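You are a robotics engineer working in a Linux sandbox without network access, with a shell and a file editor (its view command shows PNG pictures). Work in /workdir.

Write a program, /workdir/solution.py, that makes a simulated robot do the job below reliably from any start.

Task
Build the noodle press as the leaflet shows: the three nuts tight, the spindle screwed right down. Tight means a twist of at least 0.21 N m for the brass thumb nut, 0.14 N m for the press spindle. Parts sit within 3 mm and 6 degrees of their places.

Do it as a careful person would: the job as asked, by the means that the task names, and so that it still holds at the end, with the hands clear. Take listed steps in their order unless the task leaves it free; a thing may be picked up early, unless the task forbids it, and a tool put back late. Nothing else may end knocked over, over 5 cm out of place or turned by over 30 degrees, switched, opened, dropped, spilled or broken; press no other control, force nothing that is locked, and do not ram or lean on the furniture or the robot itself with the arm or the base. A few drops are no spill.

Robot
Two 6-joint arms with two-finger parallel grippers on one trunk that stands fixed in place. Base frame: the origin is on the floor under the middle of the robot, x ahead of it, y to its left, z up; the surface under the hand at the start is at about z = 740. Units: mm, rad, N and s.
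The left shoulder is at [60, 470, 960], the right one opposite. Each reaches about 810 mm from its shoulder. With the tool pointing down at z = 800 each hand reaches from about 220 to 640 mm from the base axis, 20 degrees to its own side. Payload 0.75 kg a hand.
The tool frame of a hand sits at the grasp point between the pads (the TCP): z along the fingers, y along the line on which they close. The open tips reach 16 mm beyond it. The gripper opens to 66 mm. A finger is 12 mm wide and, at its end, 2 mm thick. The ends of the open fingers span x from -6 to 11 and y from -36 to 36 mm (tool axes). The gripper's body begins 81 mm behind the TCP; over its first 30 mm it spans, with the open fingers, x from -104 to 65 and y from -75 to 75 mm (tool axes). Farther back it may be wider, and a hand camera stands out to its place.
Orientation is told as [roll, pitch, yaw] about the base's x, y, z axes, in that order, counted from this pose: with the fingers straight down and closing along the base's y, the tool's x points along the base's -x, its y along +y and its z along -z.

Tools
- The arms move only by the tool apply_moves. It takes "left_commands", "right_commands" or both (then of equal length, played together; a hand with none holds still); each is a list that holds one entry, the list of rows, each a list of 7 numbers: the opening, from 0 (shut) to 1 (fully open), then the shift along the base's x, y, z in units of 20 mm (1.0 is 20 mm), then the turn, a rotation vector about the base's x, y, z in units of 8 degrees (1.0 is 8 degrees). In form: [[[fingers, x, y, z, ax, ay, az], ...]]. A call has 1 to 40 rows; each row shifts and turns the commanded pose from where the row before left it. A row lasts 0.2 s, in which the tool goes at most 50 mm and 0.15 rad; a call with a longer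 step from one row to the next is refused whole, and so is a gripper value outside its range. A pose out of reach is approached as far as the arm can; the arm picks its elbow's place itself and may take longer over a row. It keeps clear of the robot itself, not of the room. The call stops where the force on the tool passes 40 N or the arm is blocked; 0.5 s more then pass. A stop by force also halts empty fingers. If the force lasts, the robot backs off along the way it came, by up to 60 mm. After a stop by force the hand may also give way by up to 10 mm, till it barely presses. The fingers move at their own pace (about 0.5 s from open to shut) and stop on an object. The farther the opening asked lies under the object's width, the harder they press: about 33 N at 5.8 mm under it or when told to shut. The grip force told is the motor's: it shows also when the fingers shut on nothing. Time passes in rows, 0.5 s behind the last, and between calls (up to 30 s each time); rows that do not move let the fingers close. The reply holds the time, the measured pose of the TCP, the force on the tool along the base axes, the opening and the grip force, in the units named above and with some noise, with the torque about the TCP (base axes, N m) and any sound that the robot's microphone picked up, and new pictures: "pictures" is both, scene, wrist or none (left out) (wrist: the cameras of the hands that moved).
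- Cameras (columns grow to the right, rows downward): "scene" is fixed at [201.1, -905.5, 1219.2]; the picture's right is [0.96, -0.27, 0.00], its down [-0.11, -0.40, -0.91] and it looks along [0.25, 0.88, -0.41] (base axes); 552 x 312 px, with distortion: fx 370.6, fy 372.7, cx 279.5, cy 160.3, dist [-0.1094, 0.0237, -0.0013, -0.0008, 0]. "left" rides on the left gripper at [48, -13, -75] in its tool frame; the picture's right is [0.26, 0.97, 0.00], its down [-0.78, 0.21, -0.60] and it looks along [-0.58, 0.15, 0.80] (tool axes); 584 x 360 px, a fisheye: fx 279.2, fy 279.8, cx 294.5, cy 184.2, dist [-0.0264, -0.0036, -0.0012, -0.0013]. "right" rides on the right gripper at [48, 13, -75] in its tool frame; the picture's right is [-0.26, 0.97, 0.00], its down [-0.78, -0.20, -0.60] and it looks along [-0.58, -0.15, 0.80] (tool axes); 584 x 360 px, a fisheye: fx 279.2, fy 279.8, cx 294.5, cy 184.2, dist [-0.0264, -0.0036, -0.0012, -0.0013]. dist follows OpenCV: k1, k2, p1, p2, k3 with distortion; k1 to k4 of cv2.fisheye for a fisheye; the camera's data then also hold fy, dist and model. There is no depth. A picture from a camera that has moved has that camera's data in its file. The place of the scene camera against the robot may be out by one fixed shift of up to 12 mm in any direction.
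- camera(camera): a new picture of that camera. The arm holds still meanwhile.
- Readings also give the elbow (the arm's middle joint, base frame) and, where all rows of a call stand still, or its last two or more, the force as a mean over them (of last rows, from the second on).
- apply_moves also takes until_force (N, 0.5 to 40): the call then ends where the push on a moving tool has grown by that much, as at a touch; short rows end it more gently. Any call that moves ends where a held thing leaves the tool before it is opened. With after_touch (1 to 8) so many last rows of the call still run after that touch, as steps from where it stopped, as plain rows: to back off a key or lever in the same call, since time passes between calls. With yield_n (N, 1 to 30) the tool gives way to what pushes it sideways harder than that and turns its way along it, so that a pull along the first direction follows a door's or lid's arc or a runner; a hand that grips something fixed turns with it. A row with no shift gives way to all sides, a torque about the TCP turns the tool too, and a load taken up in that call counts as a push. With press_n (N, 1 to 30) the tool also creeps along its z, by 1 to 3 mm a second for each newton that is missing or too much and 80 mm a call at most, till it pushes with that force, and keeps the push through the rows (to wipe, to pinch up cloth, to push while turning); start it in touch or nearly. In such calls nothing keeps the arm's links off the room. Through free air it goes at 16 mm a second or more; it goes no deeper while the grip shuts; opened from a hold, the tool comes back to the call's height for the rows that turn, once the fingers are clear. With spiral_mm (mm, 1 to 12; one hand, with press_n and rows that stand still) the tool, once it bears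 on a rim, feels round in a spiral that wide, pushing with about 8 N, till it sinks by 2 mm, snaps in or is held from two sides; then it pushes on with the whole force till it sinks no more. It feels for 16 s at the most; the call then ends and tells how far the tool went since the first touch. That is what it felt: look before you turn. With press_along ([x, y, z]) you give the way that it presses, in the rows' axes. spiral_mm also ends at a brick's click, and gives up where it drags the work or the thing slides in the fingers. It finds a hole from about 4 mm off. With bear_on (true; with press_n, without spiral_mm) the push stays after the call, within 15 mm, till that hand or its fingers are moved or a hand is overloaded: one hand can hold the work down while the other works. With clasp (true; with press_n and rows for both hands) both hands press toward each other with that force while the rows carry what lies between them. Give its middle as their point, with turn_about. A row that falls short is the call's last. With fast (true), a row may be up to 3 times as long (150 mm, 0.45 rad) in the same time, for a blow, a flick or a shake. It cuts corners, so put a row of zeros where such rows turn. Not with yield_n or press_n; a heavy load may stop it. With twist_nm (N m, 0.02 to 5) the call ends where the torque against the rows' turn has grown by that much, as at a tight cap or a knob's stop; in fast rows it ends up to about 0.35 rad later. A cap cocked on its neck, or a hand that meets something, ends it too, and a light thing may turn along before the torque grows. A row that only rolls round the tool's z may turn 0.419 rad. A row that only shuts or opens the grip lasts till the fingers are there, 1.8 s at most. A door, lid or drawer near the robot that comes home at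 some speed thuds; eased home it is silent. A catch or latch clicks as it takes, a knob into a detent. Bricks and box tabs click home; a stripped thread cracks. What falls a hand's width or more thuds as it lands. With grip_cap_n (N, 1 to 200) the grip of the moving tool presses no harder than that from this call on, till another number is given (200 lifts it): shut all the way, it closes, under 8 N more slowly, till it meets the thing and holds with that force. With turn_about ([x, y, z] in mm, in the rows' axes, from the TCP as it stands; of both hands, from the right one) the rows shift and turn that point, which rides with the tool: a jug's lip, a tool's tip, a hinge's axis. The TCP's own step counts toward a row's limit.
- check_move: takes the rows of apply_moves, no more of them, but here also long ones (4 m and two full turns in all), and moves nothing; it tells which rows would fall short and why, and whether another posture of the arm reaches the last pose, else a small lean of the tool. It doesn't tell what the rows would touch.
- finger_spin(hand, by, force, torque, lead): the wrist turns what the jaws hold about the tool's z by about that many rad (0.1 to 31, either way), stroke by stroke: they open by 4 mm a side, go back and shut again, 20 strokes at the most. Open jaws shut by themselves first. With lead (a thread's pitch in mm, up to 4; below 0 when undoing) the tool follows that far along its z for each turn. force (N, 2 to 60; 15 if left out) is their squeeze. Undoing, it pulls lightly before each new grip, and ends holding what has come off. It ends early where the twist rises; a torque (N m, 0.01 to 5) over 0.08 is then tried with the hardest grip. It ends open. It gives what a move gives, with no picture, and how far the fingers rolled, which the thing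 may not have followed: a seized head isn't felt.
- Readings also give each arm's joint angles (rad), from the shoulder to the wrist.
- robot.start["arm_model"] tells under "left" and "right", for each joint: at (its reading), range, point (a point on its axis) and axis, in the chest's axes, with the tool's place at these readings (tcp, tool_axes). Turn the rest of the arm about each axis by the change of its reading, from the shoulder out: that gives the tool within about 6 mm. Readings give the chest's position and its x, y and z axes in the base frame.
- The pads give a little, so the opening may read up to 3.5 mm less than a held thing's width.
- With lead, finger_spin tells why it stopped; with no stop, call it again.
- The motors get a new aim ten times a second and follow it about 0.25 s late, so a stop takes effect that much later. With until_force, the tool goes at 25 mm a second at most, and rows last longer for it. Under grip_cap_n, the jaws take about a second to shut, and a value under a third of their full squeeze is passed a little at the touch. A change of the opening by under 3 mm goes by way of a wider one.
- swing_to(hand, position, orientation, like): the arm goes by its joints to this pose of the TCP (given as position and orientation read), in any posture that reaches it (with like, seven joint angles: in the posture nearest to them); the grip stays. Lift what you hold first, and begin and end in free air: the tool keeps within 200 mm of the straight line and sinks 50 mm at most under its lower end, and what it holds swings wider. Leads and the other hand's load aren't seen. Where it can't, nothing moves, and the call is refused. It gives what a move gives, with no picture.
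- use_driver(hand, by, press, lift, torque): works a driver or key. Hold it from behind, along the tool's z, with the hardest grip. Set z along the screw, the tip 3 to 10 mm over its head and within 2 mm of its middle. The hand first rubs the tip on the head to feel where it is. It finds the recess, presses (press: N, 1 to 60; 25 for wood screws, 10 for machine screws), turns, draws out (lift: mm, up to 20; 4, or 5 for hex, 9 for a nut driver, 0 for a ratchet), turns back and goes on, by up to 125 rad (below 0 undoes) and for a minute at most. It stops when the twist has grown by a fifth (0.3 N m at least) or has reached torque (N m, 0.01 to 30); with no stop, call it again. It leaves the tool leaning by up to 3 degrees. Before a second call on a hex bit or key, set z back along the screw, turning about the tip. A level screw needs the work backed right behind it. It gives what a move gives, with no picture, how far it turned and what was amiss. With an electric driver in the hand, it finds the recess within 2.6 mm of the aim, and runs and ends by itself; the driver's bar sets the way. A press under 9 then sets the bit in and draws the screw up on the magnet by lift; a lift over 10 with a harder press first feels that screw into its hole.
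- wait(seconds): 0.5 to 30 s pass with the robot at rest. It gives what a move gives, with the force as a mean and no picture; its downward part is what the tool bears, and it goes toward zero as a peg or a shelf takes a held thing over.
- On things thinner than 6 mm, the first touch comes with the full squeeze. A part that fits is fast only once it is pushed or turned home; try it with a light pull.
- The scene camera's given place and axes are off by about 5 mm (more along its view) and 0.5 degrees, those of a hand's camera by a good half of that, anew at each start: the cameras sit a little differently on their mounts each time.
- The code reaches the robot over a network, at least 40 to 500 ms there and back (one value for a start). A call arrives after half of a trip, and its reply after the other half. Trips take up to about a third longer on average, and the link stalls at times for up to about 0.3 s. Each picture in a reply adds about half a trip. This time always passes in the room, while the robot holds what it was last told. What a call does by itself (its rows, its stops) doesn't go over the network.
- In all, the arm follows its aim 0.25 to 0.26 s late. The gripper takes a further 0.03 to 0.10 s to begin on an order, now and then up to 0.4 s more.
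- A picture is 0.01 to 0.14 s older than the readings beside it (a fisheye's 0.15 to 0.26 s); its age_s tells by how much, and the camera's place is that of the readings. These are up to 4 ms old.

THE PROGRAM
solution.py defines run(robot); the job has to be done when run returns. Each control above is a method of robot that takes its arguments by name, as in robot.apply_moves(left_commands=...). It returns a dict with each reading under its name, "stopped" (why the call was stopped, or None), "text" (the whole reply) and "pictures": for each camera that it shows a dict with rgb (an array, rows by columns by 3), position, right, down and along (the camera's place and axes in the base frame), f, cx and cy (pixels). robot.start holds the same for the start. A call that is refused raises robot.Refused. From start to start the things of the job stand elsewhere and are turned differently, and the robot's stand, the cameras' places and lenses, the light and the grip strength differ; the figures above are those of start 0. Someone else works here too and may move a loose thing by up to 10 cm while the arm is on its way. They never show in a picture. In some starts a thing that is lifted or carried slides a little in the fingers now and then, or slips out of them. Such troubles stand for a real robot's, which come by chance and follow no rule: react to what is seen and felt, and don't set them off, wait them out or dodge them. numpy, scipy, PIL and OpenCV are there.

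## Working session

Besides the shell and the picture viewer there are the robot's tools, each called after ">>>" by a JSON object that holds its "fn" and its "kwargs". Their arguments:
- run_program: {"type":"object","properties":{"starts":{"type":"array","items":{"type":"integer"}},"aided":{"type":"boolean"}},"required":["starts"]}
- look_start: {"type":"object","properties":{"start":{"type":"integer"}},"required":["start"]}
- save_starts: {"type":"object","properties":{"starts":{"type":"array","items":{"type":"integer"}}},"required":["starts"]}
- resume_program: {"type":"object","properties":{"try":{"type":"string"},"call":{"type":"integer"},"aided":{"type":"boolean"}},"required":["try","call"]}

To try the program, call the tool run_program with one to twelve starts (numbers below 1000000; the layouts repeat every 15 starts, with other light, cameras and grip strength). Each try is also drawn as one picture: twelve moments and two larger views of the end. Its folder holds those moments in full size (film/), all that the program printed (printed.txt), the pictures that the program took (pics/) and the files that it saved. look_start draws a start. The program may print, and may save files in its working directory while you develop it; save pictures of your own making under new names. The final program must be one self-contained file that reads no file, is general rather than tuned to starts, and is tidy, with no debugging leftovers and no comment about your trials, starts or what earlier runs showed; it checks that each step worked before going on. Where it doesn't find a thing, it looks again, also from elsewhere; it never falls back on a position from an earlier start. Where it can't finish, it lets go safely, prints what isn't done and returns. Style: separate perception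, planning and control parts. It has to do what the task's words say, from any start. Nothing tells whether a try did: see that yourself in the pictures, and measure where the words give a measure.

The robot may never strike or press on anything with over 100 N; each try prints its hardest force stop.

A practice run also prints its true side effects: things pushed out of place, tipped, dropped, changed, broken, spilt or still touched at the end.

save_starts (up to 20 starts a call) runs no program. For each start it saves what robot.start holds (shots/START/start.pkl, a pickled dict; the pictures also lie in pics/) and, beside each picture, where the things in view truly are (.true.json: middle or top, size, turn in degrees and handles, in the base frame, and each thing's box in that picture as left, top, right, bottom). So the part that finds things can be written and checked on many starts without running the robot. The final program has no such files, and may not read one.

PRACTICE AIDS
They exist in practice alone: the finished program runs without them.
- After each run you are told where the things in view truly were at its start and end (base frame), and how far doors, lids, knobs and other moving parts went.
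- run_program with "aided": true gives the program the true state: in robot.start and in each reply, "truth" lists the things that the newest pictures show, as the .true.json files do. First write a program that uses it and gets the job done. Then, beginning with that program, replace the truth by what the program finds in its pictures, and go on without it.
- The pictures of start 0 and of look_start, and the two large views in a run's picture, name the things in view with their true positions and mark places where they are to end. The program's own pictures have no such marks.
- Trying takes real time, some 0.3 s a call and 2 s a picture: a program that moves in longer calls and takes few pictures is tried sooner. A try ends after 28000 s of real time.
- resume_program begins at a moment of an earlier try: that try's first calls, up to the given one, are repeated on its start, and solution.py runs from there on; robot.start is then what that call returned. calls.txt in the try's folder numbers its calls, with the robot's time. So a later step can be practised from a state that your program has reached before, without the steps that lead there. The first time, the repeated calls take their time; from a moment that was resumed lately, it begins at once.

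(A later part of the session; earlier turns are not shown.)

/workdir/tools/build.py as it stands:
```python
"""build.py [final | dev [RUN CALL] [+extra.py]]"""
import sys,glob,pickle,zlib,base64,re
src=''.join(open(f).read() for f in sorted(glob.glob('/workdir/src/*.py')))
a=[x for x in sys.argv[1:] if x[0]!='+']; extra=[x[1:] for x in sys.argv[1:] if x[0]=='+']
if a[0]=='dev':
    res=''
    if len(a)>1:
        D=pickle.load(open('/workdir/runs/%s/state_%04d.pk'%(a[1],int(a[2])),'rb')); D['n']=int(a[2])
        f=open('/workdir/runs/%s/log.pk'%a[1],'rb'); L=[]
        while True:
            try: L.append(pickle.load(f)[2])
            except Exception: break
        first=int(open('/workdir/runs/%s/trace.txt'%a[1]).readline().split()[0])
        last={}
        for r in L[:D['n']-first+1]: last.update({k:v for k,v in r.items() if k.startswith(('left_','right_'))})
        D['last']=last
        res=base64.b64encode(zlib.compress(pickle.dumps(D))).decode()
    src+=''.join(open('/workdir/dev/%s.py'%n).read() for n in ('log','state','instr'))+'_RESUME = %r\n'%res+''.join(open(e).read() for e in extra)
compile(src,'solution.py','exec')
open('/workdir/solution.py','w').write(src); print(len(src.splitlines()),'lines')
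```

```bash
cd /workdir && export OPENBLAS_NUM_THREADS=1; (timeout 550 python tools/plansim.py 0 1 2 3 4 5 6 7 > /tmp/p1.txt 2>&1 &  timeout 550 python tools/plansim.py 8 9 10 11 12 13 14 > /tmp/p2.txt 2>&1; wait); cat /tmp/p1.txt /tmp/p2.txt | cut -c1-200 | tail -120
```

```text
0: DRAGl12(-136,-32)->(377,26) dis:r27>27(3) L:l0>0d20(1) L:l0>0d20(1) L:l31>60@469,318(4) L:l24>24d10(1) hol:l12>12(1) cup:r10>12d5(2) pis:l2>12d5(0) S:l0>0(0) S:l0>0(0) S:l24>24(1) bri:r24>24(2) nut
1: S:l0>0@546,287(0) S:l0>0@276,87(0) DRAGr12(-120,8)->(376,-23) dis:r25>25(4) L:l0>0d20(1) L:l12>12d15(1) L:l48>48@306,-142(2) L:r12>12d15(1) hol:l7>12(1) cup:r0>0d5(1) pis:l12>12d5(0) S:l0>0(0) S:r1
2: DRAGr0(-48,24)->(390,-46) dis:r27>27(3) L:l12>12d15(1) L:l24>24d10(1) L:l0>0@268,56(0) L:r12>12d15(1) hol:l12>12d25(2) cup:r0>0d5(2) pis:l24>24d5(1) S:l12>12(0) S:l24>24(0) S:l0>0@278,56(0) S:r12>1
3: DRAGl12(-136,-8)->(372,22) dis:r27>27(2) L:l0>0d20(1) L:l12>12d15(1) L:l24>24d10(1) hol:l0>0(1) cup:r12>12d5(2) pis:l12>12d5(0) S:l0>0(0) S:l0>0(0) S:l36>36(1) bri:r12>12(1) nut:l0>0(0) nut:l0>0(0)
4: pis:l0>0@338,163(0) DRAGr12(-120,16)->(376,-21) dis:r12>27(3) L:l12>12d15(1) L:l12>12d15(1) L:l52>36@273,93(2) L:r12>12d15(1) hol:l12>12(1) cup:r12>12d5(2) pis:l12>12d5(0) S:l0>0(0) S:l12>12(0) S:l
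5: S:r0>0@573,-314(0) L:r0>0@303,-24(0) DRAGr0(-120,56)->(355,-179) dis:r43>43(4) L:r0>0d20(1) L:l24>24@343,-44(0)[16s] L:r0>0d20(1) L:l30>60@303,-14(2) L:r0>0d20(1) pis:r0>0@528,-224(0) nut:r24>24@46
6: S:r0>0@381,-205(0) DRAGr0(-88,64)->(360,-25) dis:r27>27(3) L:l0>0d20(1) L:l12>12d15(1) L:l0>0@231,44(0) L:r0>0d20(1) hol:l12>12(1) cup:r12>12d5(2) pis:l12>12d5(0) S:r0>0(0) S:l12>12(0) S:l24>24(2) 
7: S:l0>0@508,402~(1) DRAGr36(-96,-24)->(399,-68) dis:r27>27(3) L:l12>12d15(1) L:r12>12d20(1) L:l0>0@321,55(0) L:r12>12d15(1) hol:l24>24d15(3) cup:r12>12d5(2) pis:l10>24d5(1) S:l12>12(0) S:l36>36(1) S
8: DRAGr0(-48,40)->(388,-35) dis:r27>27(3) L:l12>12d15(1) L:l24>24d10(1) L:l0>0@242,58(0) L:r12>12d15(1) hol:l24>24d25(3) cup:r12>12d5(2) pis:l10>24d5(1) S:l0>0(0) S:l43>48@242,58(2) S:r0>0(0) S:l38>0
9: pis:r0>0@481,-382(0) DRAGr0(-144,80)->(357,-86) dis:r27>27(3) L:l12>12d15(1) L:l12>12d15(1) L:l0>0@306,67(0) L:r12>12d15(1) hol:l24>24d25(3) cup:r12>12d5(2) pis:r0>0d5(0) S:l12>12(0) S:l12>12(0) S:
10: S:l0>0@292,107(0) DRAGr12(-112,0)->(384,-29) dis:r27>27(5) L:l12>12d15(1) L:l12>12d15(1) L:l0>0@252,47(0) L:r12>12d15(1) hol:l12>12(1) cup:r0>0d5(2) pis:l24>24d10(1) S:l0>0(0) S:l12>12(0) S:r12>12
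11: DRAGr0(-144,72)->(360,-86) dis:r25>25(4) L:l12>12d15(1) L:l12>12d15(1) L:l0>0@309,49(0) L:r12>12d15(1) hol:l24>24d15(3) cup:r0>0d5(2) pis:r12>12d5(1) S:l12>12(0) S:l12>12(0) S:l0>0@309,59(0) S:r12
12: L:r0>0@400,-253(0) L:r0>0@430,-403(0) S:r30>60@240,-203(2) DRAGr0(-200,72)->(357,-85) dis:r27>27(3) L:r0>0d20(1) L:r0>0d20(1) L:l24>24d10(1) hol:l24>24d15(5) cup:r12>12d5(2) pis:r24>24d5(1) S:r0>0
13: pis:r0>0@467,-347(0) S:r0>0@562,-357(0) L:r0>0@372,-377(0) DRAGr12(-152,-40)->(367,-91) dis:r11>25(4) L:r0>0d20(1) L:l24>24d10(1) L:l0>0@282,12(0) L:r0>0d20(1) hol:l36>36d25(8) cup:r0>0d5(2) pis:r
14: L:r0>0@536,-358(0) S:r0>0@606,-328(0) DRAGr0(-136,24)->(358,-83) dis:r27>27(3) L:r0>0d20(1) L:l24>24d10(1) L:r36>36d5(1) hol:l24>24d25(3) cup:r0>0d5(1) pis:r12>12d5(0) S:r0>0(0) S:l12>12(0) S:l0>0
```

```bash
cd /workdir && grep -c '!!!' /tmp/p1.txt /tmp/p2.txt; cat /tmp/p1.txt /tmp/p2.txt | awk '{print $1, $(NF-1), $NF}' | tr '\n' ' '; python tools/build.py dev
```

```text
/tmp/p1.txt:0
/tmp/p2.txt:0
0: (19 s) 1: (28 s) 2: (22 s) 3: (19 s) 4: (34 s) 5: (66 s) 6: (30 s) 7: (25 s) 8: (46 s) 9: (26 s) 10: (26 s) 11: (25 s) 12: (34 s) 13: (32 s) 14: (21 s) 2546 lines
```

>>> {"fn": "run_program", "kwargs": {"starts": [93,100,104,97,91,102,95,98,103,99,94,101], "aided": true}}

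```text
start 93: the program ran to its end; ended at 1529 s after 722 calls; force stops 0; side effects: none; picture: runs/022_start93/film.png
truly, at the start (base frame, mm): iron press foot middle [475.0, -14.0, 814.0], turned -91.0 degrees; catch dish middle [362.0, -403.0, 761.0], turned 125.0 degrees; long steel sleeve middle [302.0, 426.0, 770.0], turned -12.0 degrees; short black sleeve middle [370.0, 293.0, 772.0], turned -96.0 degrees; long steel sleeve middle [418.0, 417.0, 770.0], turned 69.0 degrees; short black sleeve middle [295.0, 289.0, 772.0], turned -47.0 degrees; long steel sleeve middle [597.0, 114.0, 770.0], turned -84.0 degrees; short black sleeve middle [615.0, 75.0, 762.0], turned -100.0 degrees; red cup holder middle [539.0, 269.0, 754.0], turned 178.0 degrees; brass noodle cup middle [407.0, -175.0, 775.0], turned 34.0 degrees; piston middle [307.0, 368.0, 781.0], turned 177.0 degrees; blue bridge middle [606.0, -391.0, 762.0], turned -103.0 degrees; brass thumb nut middle [580.0, 167.0, 757.0], turned -90.0 degrees; brass thumb nut middle [521.0, 130.0, 757.0], turned 26.0 degrees; brass thumb nut middle [450.0, 167.0, 757.0], turned -90.0 degrees; press spindle middle [540.0, -172.0, 782.0], turned -90.0 degrees
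truly, at the end (base frame, mm): iron press foot middle [367.0, 25.0, 814.0], turned -29.0 degrees; catch dish middle [366.0, 25.0, 764.0], turned -24.0 degrees; long steel sleeve middle [401.0, 87.0, 783.0], turned -46.0 degrees; short black sleeve middle [298.0, 23.0, 843.0], turned -127.0 degrees; long steel sleeve middle [298.0, 24.0, 783.0], turned 18.0 degrees; short black sleeve middle [401.0, 87.0, 843.0], turned -61.0 degrees; long steel sleeve middle [404.0, -35.0, 783.0], turned -75.0 degrees; short black sleeve middle [404.0, -35.0, 843.0], turned -64.0 degrees; red cup holder middle [350.0, 24.0, 817.0], turned 91.0 degrees; brass noodle cup middle [368.0, 24.0, 818.0], turned 30.0 degrees; piston middle [368.0, 25.0, 828.0], turned -127.0 degrees; blue bridge middle [376.0, 10.0, 878.0], turned -149.0 degrees; brass thumb nut middle [404.0, -35.0, 883.0], turned -99.0 degrees; brass thumb nut middle [401.0, 87.0, 883.0], turned -67.0 degrees; brass thumb nut middle [297.0, 23.0, 883.0], turned -89.0 degrees; press spindle middle [367.0, 25.0, 894.0], turned -41.0 degrees
A brass thumb nut is home, tightened with 0.32 N m.
A brass thumb nut is home, tightened with 0.34 N m.
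A brass thumb nut is home, tightened with 0.37 N m.
A press spindle is home, tightened with 0.33 N m.
The noodle press is built.

start 100: the program ran to its end; ended at 1763 s after 811 calls; force stops 0; side effects: none; picture: runs/022_start100/film.png
truly, at the start (base frame, mm): iron press foot middle [465.0, 0.0, 814.0], turned -90.0 degrees; catch dish middle [379.0, -385.0, 761.0], turned -77.0 degrees; long steel sleeve middle [426.0, 404.0, 780.0], turned -17.0 degrees; short black sleeve middle [467.0, 422.0, 762.0], turned -19.0 degrees; long steel sleeve middle [367.0, 355.0, 780.0], turned -6.0 degrees; short black sleeve middle [303.0, 0.0, 762.0], turned -17.0 degrees; long steel sleeve middle [297.0, 290.0, 780.0], turned 106.0 degrees; short black sleeve middle [368.0, 181.0, 772.0], turned 119.0 degrees; red cup holder middle [538.0, 312.0, 754.0], turned -90.0 degrees; brass noodle cup middle [308.0, -244.0, 775.0], turned 59.0 degrees; piston middle [327.0, 440.0, 771.0], turned 169.0 degrees; blue bridge middle [552.0, -392.0, 762.0], turned -139.0 degrees; brass thumb nut middle [611.0, 205.0, 757.0], turned 75.0 degrees; brass thumb nut middle [482.0, 131.0, 757.0], turned 166.0 degrees; brass thumb nut middle [451.0, 204.0, 757.0], turned -126.0 degrees; press spindle middle [478.0, -147.0, 782.0], turned -60.0 degrees
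truly, at the end (base frame, mm): iron press foot middle [380.0, -33.0, 814.0], turned -142.0 degrees; catch dish middle [380.0, -35.0, 764.0], turned 144.0 degrees; long steel sleeve middle [406.0, 32.0, 783.0], turned -81.0 degrees; short black sleeve middle [424.0, -88.0, 843.0], turned -86.0 degrees; long steel sleeve middle [311.0, -43.0, 783.0], turned -111.0 degrees; short black sleeve middle [406.0, 32.0, 843.0], turned -27.0 degrees; long steel sleeve middle [424.0, -89.0, 783.0], turned 82.0 degrees; short black sleeve middle [311.0, -44.0, 843.0], turned 87.0 degrees; red cup holder middle [391.0, -47.0, 817.0], turned -142.0 degrees; brass noodle cup middle [379.0, -33.0, 818.0], turned 64.0 degrees; piston middle [379.0, -33.0, 828.0], turned -89.0 degrees; blue bridge middle [391.0, -48.0, 878.0], turned -142.0 degrees; brass thumb nut middle [424.0, -88.0, 883.0], turned 159.0 degrees; brass thumb nut middle [311.0, -43.0, 883.0], turned 137.0 degrees; brass thumb nut middle [406.0, 32.0, 883.0], turned -159.0 degrees; press spindle middle [380.0, -34.0, 894.0], turned -93.0 degrees
A brass thumb nut is home, tightened with 0.34 N m.
A brass thumb nut is home, tightened with 0.34 N m.
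A brass thumb nut is home, tightened with 0.34 N m.
A press spindle is home, tightened with 0.45 N m.
The noodle press is built.

start 104: the program ran to its end; ended at 1634 s after 791 calls; force stops 0; side effects: none; picture: runs/022_start104/film.png
truly, at the start (base frame, mm): iron press foot middle [493.0, -99.0, 814.0], turned 89.0 degrees; catch dish middle [359.0, -420.0, 761.0], turned 103.0 degrees; long steel sleeve middle [628.0, 170.0, 770.0], turned 26.0 degrees; short black sleeve middle [423.0, 325.0, 762.0], turned 149.0 degrees; long steel sleeve middle [358.0, -36.0, 770.0], turned 15.0 degrees; short black sleeve middle [302.0, -23.0, 762.0], turned -110.0 degrees; long steel sleeve middle [299.0, 175.0, 780.0], turned -67.0 degrees; short black sleeve middle [490.0, 55.0, 772.0], turned -121.0 degrees; red cup holder middle [530.0, 217.0, 754.0], turned -90.0 degrees; brass noodle cup middle [338.0, -254.0, 775.0], turned -5.0 degrees; piston middle [320.0, 38.0, 781.0], turned 168.0 degrees; blue bridge middle [517.0, -452.0, 762.0], turned -83.0 degrees; brass thumb nut middle [599.0, 115.0, 757.0], turned -81.0 degrees; brass thumb nut middle [486.0, 111.0, 757.0], turned -1.0 degrees; brass thumb nut middle [443.0, 72.0, 757.0], turned -90.0 degrees; press spindle middle [473.0, -280.0, 782.0], turned 120.0 degrees
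truly, at the end (base frame, mm): iron press foot middle [357.0, -89.0, 814.0], turned 78.0 degrees; catch dish middle [358.0, -87.0, 764.0], turned -160.0 degrees; long steel sleeve middle [404.0, -37.0, 783.0], turned -22.0 degrees; short black sleeve middle [404.0, -37.0, 843.0], turned -126.0 degrees; long steel sleeve middle [289.0, -75.0, 783.0], turned -4.0 degrees; short black sleeve middle [379.0, -156.0, 843.0], turned -123.0 degrees; long steel sleeve middle [380.0, -156.0, 783.0], turned 30.0 degrees; short black sleeve middle [289.0, -75.0, 843.0], turned -135.0 degrees; red cup holder middle [363.0, -105.0, 817.0], turned -162.0 degrees; brass noodle cup middle [357.0, -88.0, 818.0], turned 6.0 degrees; piston middle [357.0, -88.0, 828.0], turned 168.0 degrees; blue bridge middle [340.0, -85.0, 878.0], turned 78.0 degrees; brass thumb nut middle [404.0, -37.0, 883.0], turned -101.0 degrees; brass thumb nut middle [379.0, -155.0, 883.0], turned -56.0 degrees; brass thumb nut middle [289.0, -75.0, 883.0], turned -90.0 degrees; press spindle middle [357.0, -88.0, 894.0], turned 148.0 degrees
Setback: the left arm was stopped in row 11 (left hand): the held thing left the tool; the commanded pose is now the measured one
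Setback: the short black sleeve does not sit in its place
A brass thumb nut is home, tightened with 0.34 N m.
A brass thumb nut is home, tightened with 0.33 N m.
A brass thumb nut is home, tightened with 0.34 N m.
A press spindle is home, tightened with 0.46 N m.
The noodle press is built.

start 97: the program ran to its end; ended at 1779 s after 840 calls; force stops 0; side effects: none; picture: runs/022_start97/film.png
truly, at the start (base frame, mm): iron press foot middle [497.0, -57.0, 814.0], turned -87.0 degrees; catch dish middle [385.0, -351.0, 761.0], turned -176.0 degrees; long steel sleeve middle [358.0, 116.0, 780.0], turned -6.0 degrees; short black sleeve middle [442.0, 111.0, 772.0], turned -95.0 degrees; long steel sleeve middle [351.0, 64.0, 770.0], turned 63.0 degrees; short black sleeve middle [420.0, 52.0, 749.0], turned -177.0 degrees; long steel sleeve middle [351.0, 219.0, 780.0], turned 11.0 degrees; short black sleeve middle [554.0, 112.0, 772.0], turned 129.0 degrees; red cup holder middle [580.0, 290.0, 754.0], turned 57.0 degrees; brass noodle cup middle [476.0, -226.0, 775.0], turned -62.0 degrees; piston middle [363.0, 383.0, 776.0], turned -36.0 degrees; blue bridge middle [547.0, -387.0, 762.0], turned 94.0 degrees; brass thumb nut middle [639.0, 98.0, 757.0], turned -33.0 degrees; brass thumb nut middle [595.0, 148.0, 757.0], turned -179.0 degrees; brass thumb nut middle [454.0, 179.0, 757.0], turned 170.0 degrees; press spindle middle [649.0, -222.0, 782.0], turned 33.0 degrees
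truly, at the end (base frame, mm): iron press foot middle [403.0, -70.0, 814.0], turned -99.0 degrees; catch dish middle [404.0, -68.0, 764.0], turned -39.0 degrees; long steel sleeve middle [378.0, -4.0, 783.0], turned 4.0 degrees; short black sleeve middle [377.0, -4.0, 843.0], turned -101.0 degrees; long steel sleeve middle [471.0, -80.0, 783.0], turned 41.0 degrees; short black sleeve middle [472.0, -80.0, 843.0], turned -19.0 degrees; long steel sleeve middle [359.0, -124.0, 783.0], turned 154.0 degrees; short black sleeve middle [359.0, -125.0, 843.0], turned 143.0 degrees; red cup holder middle [396.0, -54.0, 817.0], turned 21.0 degrees; brass noodle cup middle [402.0, -70.0, 818.0], turned 24.0 degrees; piston middle [403.0, -71.0, 828.0], turned 142.0 degrees; blue bridge middle [392.0, -84.0, 878.0], turned 141.0 degrees; brass thumb nut middle [359.0, -124.0, 883.0], turned -66.0 degrees; brass thumb nut middle [472.0, -80.0, 883.0], turned -94.0 degrees; brass thumb nut middle [377.0, -4.0, 883.0], turned 133.0 degrees; press spindle middle [402.0, -70.0, 894.0], turned 90.0 degrees
Setback: the short black sleeve does not sit in its place
Setback: the right arm was stopped in row 5 (right hand): the held thing left the tool; the commanded pose is now the measured one
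A brass thumb nut is home, tightened with 0.42 N m.
A brass thumb nut is home, tightened with 0.37 N m.
A brass thumb nut is home, tightened with 0.34 N m.
A press spindle is home, tightened with 0.44 N m.
The noodle press is built.

start 91: the program ran to its end; ended at 3424 s after 1471 calls; force stops 0; side effects: none; picture: runs/022_start91/film.png
truly, at the start (base frame, mm): iron press foot middle [465.0, 0.0, 814.0], turned -90.0 degrees; catch dish middle [339.0, -316.0, 761.0], turned 74.0 degrees; long steel sleeve middle [525.0, 202.0, 780.0], turned 52.0 degrees; short black sleeve middle [343.0, 50.0, 762.0], turned 175.0 degrees; long steel sleeve middle [306.0, 319.0, 780.0], turned -145.0 degrees; short black sleeve middle [288.0, 153.0, 772.0], turned 115.0 degrees; long steel sleeve middle [608.0, 42.0, 770.0], turned -46.0 degrees; short black sleeve middle [305.0, 18.0, 762.0], turned -10.0 degrees; red cup holder middle [528.0, 399.0, 754.0], turned -105.0 degrees; brass noodle cup middle [383.0, -186.0, 775.0], turned -101.0 degrees; piston middle [364.0, 174.0, 781.0], turned -93.0 degrees; blue bridge middle [525.0, -382.0, 762.0], turned -29.0 degrees; brass thumb nut middle [479.0, 190.0, 757.0], turned 152.0 degrees; brass thumb nut middle [464.0, 255.0, 757.0], turned -57.0 degrees; brass thumb nut middle [423.0, 162.0, 757.0], turned 54.0 degrees; press spindle middle [480.0, -169.0, 782.0], turned 21.0 degrees
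truly, at the end (base frame, mm): iron press foot middle [369.0, -24.0, 814.0], turned -149.0 degrees; catch dish middle [368.0, -24.0, 764.0], turned -51.0 degrees; long steel sleeve middle [298.0, -25.0, 783.0], turned 5.0 degrees; short black sleeve middle [405.0, -85.0, 843.0], turned 136.0 degrees; long steel sleeve middle [403.0, 37.0, 783.0], turned 124.0 degrees; short black sleeve middle [402.0, 37.0, 843.0], turned 156.0 degrees; long steel sleeve middle [405.0, -84.0, 783.0], turned -57.0 degrees; short black sleeve middle [299.0, -25.0, 843.0], turned 9.0 degrees; red cup holder middle [377.0, -39.0, 817.0], turned -149.0 degrees; brass noodle cup middle [368.0, -24.0, 818.0], turned 179.0 degrees; piston middle [368.0, -23.0, 828.0], turned -120.0 degrees; blue bridge middle [377.0, -9.0, 878.0], turned -29.0 degrees; brass thumb nut middle [405.0, -85.0, 883.0], turned -64.0 degrees; brass thumb nut middle [299.0, -26.0, 883.0], turned -70.0 degrees; brass thumb nut middle [403.0, 37.0, 883.0], turned -35.0 degrees; press parts board middle [448.0, -281.0, 756.0], turned -91.0 degrees
Setback: the brass cup is not where it was
Setback: the left arm was stopped in row 18 (left hand): the held thing left the tool; the commanded pose is now the measured one
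A brass thumb nut is home, tightened with 0.37 N m.
A brass thumb nut is home, tightened with 0.34 N m.
Setback: the brass thumb nut does not go home
Setback: the brass thumb nut does not go home
Setback: the brass thumb nut does not go home
Setback: the brass thumb nut does not go home
Setback: the brass thumb nut does not go home
Setback: the brass thumb nut does not go home
Setback: the brass thumb nut does not go home
Setback: the brass thumb nut does not go home
Setback: the brass thumb nut does not go home
Setback: the brass thumb nut does not go home
Setback: the brass thumb nut does not go home
Not done: place a press spindle; tighten a brass thumb nut; tighten a press spindle

start 102: the program ran to its end; ended at 1595 s after 599 calls; force stops 0; side effects: none; picture: runs/022_start102/film.png
truly, at the start (base frame, mm): iron press foot middle [528.0, -91.0, 814.0], turned -95.0 degrees; catch dish middle [316.0, -452.0, 761.0], turned -83.0 degrees; long steel sleeve middle [436.0, 198.0, 780.0], turned 162.0 degrees; short black sleeve middle [353.0, -4.0, 749.0], turned 180.0 degrees; long steel sleeve middle [314.0, -78.0, 770.0], turned -123.0 degrees; short black sleeve middle [366.0, 124.0, 772.0], turned -72.0 degrees; long steel sleeve middle [382.0, -86.0, 770.0], turned -32.0 degrees; short black sleeve middle [316.0, 289.0, 772.0], turned -138.0 degrees; red cup holder middle [623.0, 260.0, 754.0], turned -58.0 degrees; brass noodle cup middle [345.0, -330.0, 775.0], turned -53.0 degrees; piston middle [301.0, 139.0, 781.0], turned -2.0 degrees; blue bridge middle [518.0, -385.0, 762.0], turned 170.0 degrees; brass thumb nut middle [590.0, 96.0, 757.0], turned 63.0 degrees; brass thumb nut middle [521.0, 132.0, 757.0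], turned -10.0 degrees; brass thumb nut middle [450.0, 67.0, 757.0], turned -90.0 degrees; press spindle middle [517.0, -277.0, 782.0], turned -90.0 degrees
truly, at the end (base frame, mm): iron press foot middle [355.0, -96.0, 814.0], turned -174.0 degrees; catch dish middle [356.0, -94.0, 764.0], turned -62.0 degrees; long steel sleeve middle [412.0, -55.0, 783.0], turned -167.0 degrees; short black sleeve middle [278.0, -211.0, 762.0], turned 162.0 degrees; long steel sleeve middle [361.0, -165.0, 783.0], turned -97.0 degrees; short black sleeve middle [366.0, 124.0, 772.0], turned -72.0 degrees; long steel sleeve middle [291.0, -67.0, 783.0], turned -16.0 degrees; short black sleeve middle [316.0, 289.0, 772.0], turned -138.0 degrees; red cup holder middle [348.0, -70.0, 800.0], turned -72.0 degrees; brass noodle cup middle [345.0, -330.0, 775.0], turned -53.0 degrees; piston middle [301.0, 139.0, 781.0], turned -2.0 degrees; blue bridge middle [518.0, -385.0, 762.0], turned 170.0 degrees; brass thumb nut middle [590.0, 96.0, 757.0], turned 63.0 degrees; brass thumb nut middle [521.0, 132.0, 757.0], turned -10.0 degrees; brass thumb nut middle [450.0, 67.0, 757.0], turned -90.0 degrees; press spindle middle [517.0, -277.0, 782.0], turned -90.0 degrees
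Setback: the catch dish is not where it was
Setback: no clear way for the right arm
Setback: the red cup holder does not sit in its place
Setback: not found: red cup holder
Setback: not found: red cup holder
Setback: not found: red cup holder
Setback: not found: red cup holder
Setback: not found: red cup holder
Setback: not found: red cup holder
Setback: not found: red cup holder
Setback: not found: red cup holder
Setback: not found: red cup holder
Setback: not found: red cup holder
Not done: place a red cup holder; place a brass cup; place a piston; place a short black sleeve; place a short black sleeve; place a short black sleeve; place a blue bridge; place a brass thumb nut; place a brass thumb nut; place a brass thumb nut; place a press spindle; tighten a brass thumb nut; tighten a brass thumb nut; tighten a brass thumb nut; tighten a press spindle

start 95: the program ran to its end; ended at 1754 s after 741 calls; force stops 0; side effects: none; picture: runs/022_start95/film.png
truly, at the start (base frame, mm): iron press foot middle [457.0, -188.0, 814.0], turned -88.0 degrees; catch dish middle [384.0, -574.0, 761.0], turned 3.0 degrees; long steel sleeve middle [545.0, 66.0, 780.0], turned 11.0 degrees; short black sleeve middle [414.0, 223.0, 762.0], turned 80.0 degrees; long steel sleeve middle [321.0, 245.0, 749.0], turned -2.0 degrees; short black sleeve middle [326.0, -169.0, 762.0], turned 147.0 degrees; long steel sleeve middle [327.0, -103.0, 770.0], turned 107.0 degrees; short black sleeve middle [608.0, 74.0, 772.0], turned 158.0 degrees; red cup holder middle [518.0, 188.0, 754.0], turned -174.0 degrees; brass noodle cup middle [359.0, -352.0, 775.0], turned 93.0 degrees; piston middle [408.0, -28.0, 781.0], turned 150.0 degrees; blue bridge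 middle [530.0, -517.0, 762.0], turned -177.0 degrees; brass thumb nut middle [607.0, -125.0, 747.0], turned -168.0 degrees; brass thumb nut middle [527.0, 6.0, 757.0], turned -134.0 degrees; brass thumb nut middle [457.0, 62.0, 757.0], turned 98.0 degrees; press spindle middle [475.0, -392.0, 782.0], turned 108.0 degrees
truly, at the end (base frame, mm): iron press foot middle [346.0, -156.0, 814.0], turned -65.0 degrees; catch dish middle [347.0, -154.0, 764.0], turned 74.0 degrees; long steel sleeve middle [410.0, -127.0, 783.0], turned -22.0 degrees; short black sleeve middle [289.0, -116.0, 843.0], turned -65.0 degrees; long steel sleeve middle [340.0, -226.0, 783.0], turned -60.0 degrees; short black sleeve middle [340.0, -226.0, 843.0], turned 132.0 degrees; long steel sleeve middle [289.0, -115.0, 783.0], turned 87.0 degrees; short black sleeve middle [410.0, -126.0, 843.0], turned -130.0 degrees; red cup holder middle [362.0, -148.0, 817.0], turned -65.0 degrees; brass noodle cup middle [347.0, -156.0, 818.0], turned 46.0 degrees; piston middle [347.0, -156.0, 828.0], turned 131.0 degrees; blue bridge middle [363.0, -148.0, 878.0], turned -65.0 degrees; brass thumb nut middle [559.0, -109.0, 747.0], turned -165.0 degrees; brass thumb nut middle [289.0, -116.0, 891.0], turned -159.0 degrees; brass thumb nut middle [340.0, -226.0, 891.0], turned -156.0 degrees; press spindle middle [474.0, -392.0, 782.0], turned 108.0 degrees
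Setback: the catch dish does not sit in its place
Setback: the long steel sleeve does not sit in its place
Setback: the left arm was stopped in row 9 (left hand): the held thing left the tool; the commanded pose is now the measured one
Setback: the long steel sleeve does not sit in its place
Setback: the long steel sleeve is not where it was
Setback: the fingers missed the brass thumb nut
Setback: the brass thumb nut is not where it was
Setback: the brass thumb nut is not where it was
Setback: the brass thumb nut is not where it was
Setback: the brass thumb nut is not where it was
Setback: the brass thumb nut is not where it was
Setback: the brass thumb nut is not where it was
Setback: the brass thumb nut is not where it was
Setback: the brass thumb nut is not where it was
Setback: the brass thumb nut is not where it was
Setback: the brass thumb nut is not where it was
Setback: the brass thumb nut is not where it was
Setback: the brass thumb nut is not where it was
Setback: the brass thumb nut is not where it was
Setback: the brass thumb nut is not where it was
Setback: the brass thumb nut is not where it was
Not done: place a brass thumb nut; place a press spindle; tighten a brass thumb nut; tighten a brass thumb nut; tighten a brass thumb nut; tighten a press spindle

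start 98: the program ran to its end; ended at 2009 s after 891 calls; force stops 0; side effects: none; picture: runs/022_start98/film.png
truly, at the start (base frame, mm): iron press foot middle [415.0, -50.0, 814.0], turned -90.0 degrees; catch dish middle [299.0, -400.0, 761.0], turned -123.0 degrees; long steel sleeve middle [285.0, 141.0, 780.0], turned 42.0 degrees; short black sleeve middle [341.0, 115.0, 772.0], turned 28.0 degrees; long steel sleeve middle [369.0, 414.0, 770.0], turned 130.0 degrees; short black sleeve middle [415.0, 380.0, 749.0], turned -2.0 degrees; long steel sleeve middle [412.0, 238.0, 780.0], turned -55.0 degrees; short black sleeve middle [596.0, 117.0, 761.0], turned 95.0 degrees; red cup holder middle [531.0, 305.0, 754.0], turned -22.0 degrees; brass noodle cup middle [294.0, -204.0, 775.0], turned 4.0 degrees; piston middle [288.0, 383.0, 776.0], turned 119.0 degrees; blue bridge middle [467.0, -417.0, 762.0], turned -166.0 degrees; brass thumb nut middle [547.0, 41.0, 747.0], turned -42.0 degrees; brass thumb nut middle [465.0, 117.0, 757.0], turned -90.0 degrees; brass thumb nut middle [390.0, 154.0, 757.0], turned 38.0 degrees; press spindle middle [470.0, -214.0, 782.0], turned 103.0 degrees
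truly, at the end (base frame, mm): iron press foot middle [387.0, -32.0, 814.0], turned -115.0 degrees; catch dish middle [388.0, -33.0, 764.0], turned 110.0 degrees; long steel sleeve middle [330.0, -72.0, 783.0], turned 168.0 degrees; short black sleeve middle [382.0, 38.0, 843.0], turned -2.0 degrees; long steel sleeve middle [451.0, -62.0, 783.0], turned 37.0 degrees; short black sleeve middle [330.0, -71.0, 843.0], turned 144.0 degrees; long steel sleeve middle [382.0, 37.0, 783.0], turned -63.0 degrees; short black sleeve middle [450.0, -63.0, 843.0], turned -168.0 degrees; red cup holder middle [372.0, -42.0, 817.0], turned 125.0 degrees; brass noodle cup middle [386.0, -32.0, 818.0], turned -76.0 degrees; piston middle [387.0, -32.0, 828.0], turned -51.0 degrees; blue bridge middle [373.0, -41.0, 878.0], turned 125.0 degrees; brass thumb nut middle [450.0, -62.0, 883.0], turned 128.0 degrees; brass thumb nut middle [382.0, 38.0, 883.0], turned -114.0 degrees; brass thumb nut middle [330.0, -72.0, 883.0], turned 32.0 degrees; press spindle middle [387.0, -31.0, 894.0], turned 124.0 degrees
Setback: the long steel sleeve is not where it was
Setback: the right arm was led out of its reach
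Setback: the left arm was stopped in row 17 (left hand): the held thing left the tool; the commanded pose is now the measured one
A brass thumb nut is home, tightened with 0.32 N m.
A brass thumb nut is home, tightened with 0.33 N m.
A brass thumb nut is home, tightened with 0.36 N m.
A press spindle is home, tightened with 0.41 N m.
The noodle press is built.

start 103: the program ran to its end; ended at 1614 s after 765 calls; force stops 0; side effects: none; picture: runs/022_start103/film.png
truly, at the start (base frame, mm): iron press foot middle [484.0, -105.0, 814.0], turned -84.0 degrees; catch dish middle [417.0, -516.0, 760.0], turned -92.0 degrees; long steel sleeve middle [385.0, 347.0, 770.0], turned -61.0 degrees; short black sleeve middle [398.0, 249.0, 772.0], turned -22.0 degrees; long steel sleeve middle [333.0, 18.0, 770.0], turned -104.0 degrees; short black sleeve middle [290.0, -47.0, 762.0], turned -86.0 degrees; long steel sleeve middle [308.0, 282.0, 780.0], turned 104.0 degrees; short black sleeve middle [408.0, 287.0, 772.0], turned -26.0 degrees; red cup holder middle [536.0, 246.0, 754.0], turned 58.0 degrees; brass noodle cup middle [362.0, -274.0, 775.0], turned 48.0 degrees; piston middle [320.0, -161.0, 771.0], turned -108.0 degrees; blue bridge middle [636.0, -432.0, 760.0], turned -133.0 degrees; brass thumb nut middle [545.0, 114.0, 757.0], turned 53.0 degrees; brass thumb nut middle [525.0, 46.0, 757.0], turned 152.0 degrees; brass thumb nut middle [454.0, 90.0, 757.0], turned 77.0 degrees; press spindle middle [560.0, -264.0, 782.0], turned 98.0 degrees
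truly, at the end (base frame, mm): iron press foot middle [363.0, -101.0, 814.0], turned -39.0 degrees; catch dish middle [364.0, -101.0, 764.0], turned -44.0 degrees; long steel sleeve middle [408.0, -47.0, 783.0], turned -152.0 degrees; short black sleeve middle [389.0, -166.0, 843.0], turned -58.0 degrees; long steel sleeve middle [295.0, -90.0, 783.0], turned -133.0 degrees; short black sleeve middle [295.0, -90.0, 843.0], turned -105.0 degrees; long steel sleeve middle [388.0, -167.0, 783.0], turned 55.0 degrees; short black sleeve middle [408.0, -47.0, 843.0], turned -31.0 degrees; red cup holder middle [375.0, -87.0, 817.0], turned -39.0 degrees; brass noodle cup middle [364.0, -101.0, 818.0], turned 26.0 degrees; piston middle [364.0, -100.0, 828.0], turned -105.0 degrees; blue bridge middle [370.0, -117.0, 878.0], turned -159.0 degrees; brass thumb nut middle [294.0, -90.0, 883.0], turned -2.0 degrees; brass thumb nut middle [388.0, -166.0, 883.0], turned -145.0 degrees; brass thumb nut middle [408.0, -47.0, 883.0], turned 35.0 degrees; press spindle middle [364.0, -101.0, 894.0], turned 148.0 degrees
A brass thumb nut is home, tightened with 0.33 N m.
A brass thumb nut is home, tightened with 0.32 N m.
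A brass thumb nut is home, tightened with 0.33 N m.
A press spindle is home, tightened with 0.33 N m.
The noodle press is built.

start 99: the program ran to its end; ended at 1773 s after 764 calls; force stops 0; side effects: none; picture: runs/022_start99/film.png
truly, at the start (base frame, mm): iron press foot middle [465.0, -100.0, 814.0], turned -90.0 degrees; catch dish middle [351.0, -391.0, 761.0], turned 10.0 degrees; long steel sleeve middle [304.0, 133.0, 780.0], turned -90.0 degrees; short black sleeve middle [531.0, 337.0, 749.0], turned -167.0 degrees; long steel sleeve middle [419.0, 357.0, 770.0], turned 151.0 degrees; short black sleeve middle [381.0, 245.0, 772.0], turned -109.0 degrees; long steel sleeve middle [430.0, 263.0, 780.0], turned 92.0 degrees; short black sleeve middle [319.0, 323.0, 762.0], turned 137.0 degrees; red cup holder middle [537.0, 212.0, 754.0], turned -90.0 degrees; brass noodle cup middle [411.0, -252.0, 775.0], turned 90.0 degrees; piston middle [318.0, -43.0, 771.0], turned -20.0 degrees; blue bridge middle [611.0, -460.0, 762.0], turned -137.0 degrees; brass thumb nut middle [509.0, 28.0, 757.0], turned -149.0 degrees; brass thumb nut middle [418.0, 128.0, 757.0], turned -23.0 degrees; brass thumb nut middle [387.0, 57.0, 757.0], turned 149.0 degrees; press spindle middle [561.0, -272.0, 782.0], turned -21.0 degrees
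truly, at the end (base frame, mm): iron press foot middle [356.0, -108.0, 814.0], turned -172.0 degrees; catch dish middle [357.0, -107.0, 764.0], turned 152.0 degrees; long steel sleeve middle [366.0, -177.0, 783.0], turned 29.0 degrees; short black sleeve middle [365.0, -178.0, 843.0], turned -112.0 degrees; long steel sleeve middle [411.0, -65.0, 783.0], turned -133.0 degrees; short black sleeve middle [291.0, -81.0, 843.0], turned -178.0 degrees; long steel sleeve middle [291.0, -81.0, 783.0], turned 50.0 degrees; short black sleeve middle [412.0, -65.0, 843.0], turned -98.0 degrees; red cup holder middle [371.0, -97.0, 817.0], turned -53.0 degrees; brass noodle cup middle [357.0, -107.0, 818.0], turned 84.0 degrees; piston middle [357.0, -107.0, 828.0], turned -16.0 degrees; blue bridge middle [370.0, -97.0, 878.0], turned -52.0 degrees; brass thumb nut middle [412.0, -65.0, 883.0], turned -169.0 degrees; brass thumb nut middle [365.0, -177.0, 883.0], turned -18.0 degrees; brass thumb nut middle [291.0, -81.0, 883.0], turned 116.0 degrees; press spindle middle [356.0, -107.0, 894.0], turned -44.0 degrees
Setback: a pose lies out of reach
Setback: a pose lies out of reach
Setback: a pose lies out of reach
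Setback: a pose lies out of reach
A brass thumb nut is home, tightened with 0.33 N m.
A brass thumb nut is home, tightened with 0.33 N m.
A brass thumb nut is home, tightened with 0.36 N m.
A press spindle is home, tightened with 0.32 N m.
The noodle press is built.

start 94: the program ran to its end; ended at 2091 s after 871 calls; force stops 0; side effects: none; picture: runs/022_start94/film.png
truly, at the start (base frame, mm): iron press foot middle [465.0, 0.0, 814.0], turned -90.0 degrees; catch dish middle [386.0, -418.0, 761.0], turned 9.0 degrees; long steel sleeve middle [409.0, 277.0, 780.0], turned -56.0 degrees; short black sleeve middle [301.0, 257.0, 772.0], turned 141.0 degrees; long steel sleeve middle [473.0, 452.0, 749.0], turned 174.0 degrees; short black sleeve middle [361.0, 354.0, 772.0], turned -47.0 degrees; long steel sleeve middle [301.0, 415.0, 770.0], turned -60.0 degrees; short black sleeve middle [314.0, 330.0, 772.0], turned -170.0 degrees; red cup holder middle [554.0, 322.0, 754.0], turned -7.0 degrees; brass noodle cup middle [322.0, -216.0, 775.0], turned -144.0 degrees; piston middle [312.0, 33.0, 771.0], turned 69.0 degrees; blue bridge middle [559.0, -381.0, 762.0], turned -73.0 degrees; brass thumb nut middle [610.0, 131.0, 750.0], turned -150.0 degrees; brass thumb nut middle [518.0, 209.0, 757.0], turned 144.0 degrees; brass thumb nut middle [439.0, 134.0, 757.0], turned 83.0 degrees; press spindle middle [532.0, -152.0, 782.0], turned -68.0 degrees
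truly, at the end (base frame, mm): iron press foot middle [377.0, -17.0, 814.0], turned -147.0 degrees; catch dish middle [378.0, -16.0, 764.0], turned -172.0 degrees; long steel sleeve middle [409.0, 46.0, 783.0], turned -68.0 degrees; short black sleeve middle [409.0, 46.0, 843.0], turned 64.0 degrees; long steel sleeve middle [415.0, -76.0, 783.0], turned -80.0 degrees; short black sleeve middle [307.0, -21.0, 843.0], turned 16.0 degrees; long steel sleeve middle [308.0, -21.0, 783.0], turned 177.0 degrees; short black sleeve middle [415.0, -76.0, 843.0], turned 164.0 degrees; red cup holder middle [387.0, -31.0, 817.0], turned -147.0 degrees; brass noodle cup middle [377.0, -16.0, 818.0], turned -158.0 degrees; piston middle [376.0, -15.0, 828.0], turned 56.0 degrees; blue bridge middle [387.0, -32.0, 878.0], turned -147.0 degrees; brass thumb nut middle [415.0, -76.0, 883.0], turned -138.0 degrees; brass thumb nut middle [307.0, -21.0, 883.0], turned 159.0 degrees; brass thumb nut middle [409.0, 45.0, 883.0], turned 25.0 degrees; press spindle middle [377.0, -17.0, 894.0], turned -71.0 degrees
Setback: the catch dish is not where it was
Setback: the long steel sleeve is not where it was
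A brass thumb nut is home, tightened with 0.32 N m.
Setback: the left arm was stopped in row 5 (left hand): the held thing left the tool; the commanded pose is now the measured one
A brass thumb nut is home, tightened with 0.35 N m.
A brass thumb nut is home, tightened with 0.39 N m.
A press spindle is home, tightened with 0.32 N m.
The noodle press is built.

start 101: the program ran to its end; ended at 1632 s after 664 calls; force stops 0; side effects: none; picture: runs/022_start101/film.png
truly, at the start (base frame, mm): iron press foot middle [465.0, -100.0, 814.0], turned -90.0 degrees; catch dish middle [396.0, -463.0, 761.0], turned -12.0 degrees; long steel sleeve middle [367.0, 327.0, 770.0], turned -46.0 degrees; short black sleeve middle [305.0, 146.0, 772.0], turned 130.0 degrees; long steel sleeve middle [472.0, 116.0, 780.0], turned 105.0 degrees; short black sleeve middle [329.0, 91.0, 772.0], turned 81.0 degrees; long steel sleeve middle [390.0, 276.0, 780.0], turned 10.0 degrees; short black sleeve middle [327.0, 334.0, 762.0], turned -155.0 degrees; red cup holder middle [525.0, 291.0, 754.0], turned 51.0 degrees; brass noodle cup middle [329.0, -299.0, 775.0], turned 116.0 degrees; piston middle [388.0, 47.0, 781.0], turned 32.0 degrees; blue bridge middle [597.0, -423.0, 762.0], turned -179.0 degrees; brass thumb nut middle [583.0, 133.0, 757.0], turned 7.0 degrees; brass thumb nut middle [513.0, 28.0, 757.0], turned 39.0 degrees; brass thumb nut middle [450.0, 67.0, 757.0], turned -90.0 degrees; press spindle middle [563.0, -269.0, 782.0], turned -135.0 degrees
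truly, at the end (base frame, mm): iron press foot middle [357.0, -114.0, 814.0], turned -171.0 degrees; catch dish middle [357.0, -115.0, 764.0], turned -41.0 degrees; long steel sleeve middle [368.0, -183.0, 783.0], turned -63.0 degrees; short black sleeve middle [292.0, -89.0, 843.0], turned 87.0 degrees; long steel sleeve middle [292.0, -89.0, 783.0], turned 64.0 degrees; short black sleeve middle [368.0, -184.0, 843.0], turned 63.0 degrees; long steel sleeve middle [411.0, -70.0, 783.0], turned -123.0 degrees; short black sleeve middle [412.0, -70.0, 843.0], turned 44.0 degrees; red cup holder middle [371.0, -103.0, 817.0], turned -51.0 degrees; brass noodle cup middle [358.0, -114.0, 818.0], turned 121.0 degrees; piston middle [357.0, -114.0, 828.0], turned 28.0 degrees; blue bridge middle [360.0, -131.0, 878.0], turned -171.0 degrees; brass thumb nut middle [368.0, -184.0, 883.0], turned -124.0 degrees; brass thumb nut middle [412.0, -70.0, 883.0], turned 21.0 degrees; brass thumb nut middle [292.0, -89.0, 883.0], turned -122.0 degrees; press spindle middle [357.0, -114.0, 894.0], turned -34.0 degrees
Setback: the right arm was stopped in row 12 (right hand): the held thing left the tool; the commanded pose is now the measured one
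A brass thumb nut is home, tightened with 0.32 N m.
A brass thumb nut is home, tightened with 0.34 N m.
A brass thumb nut is home, tightened with 0.34 N m.
A press spindle is home, tightened with 0.33 N m.
The noodle press is built.
```

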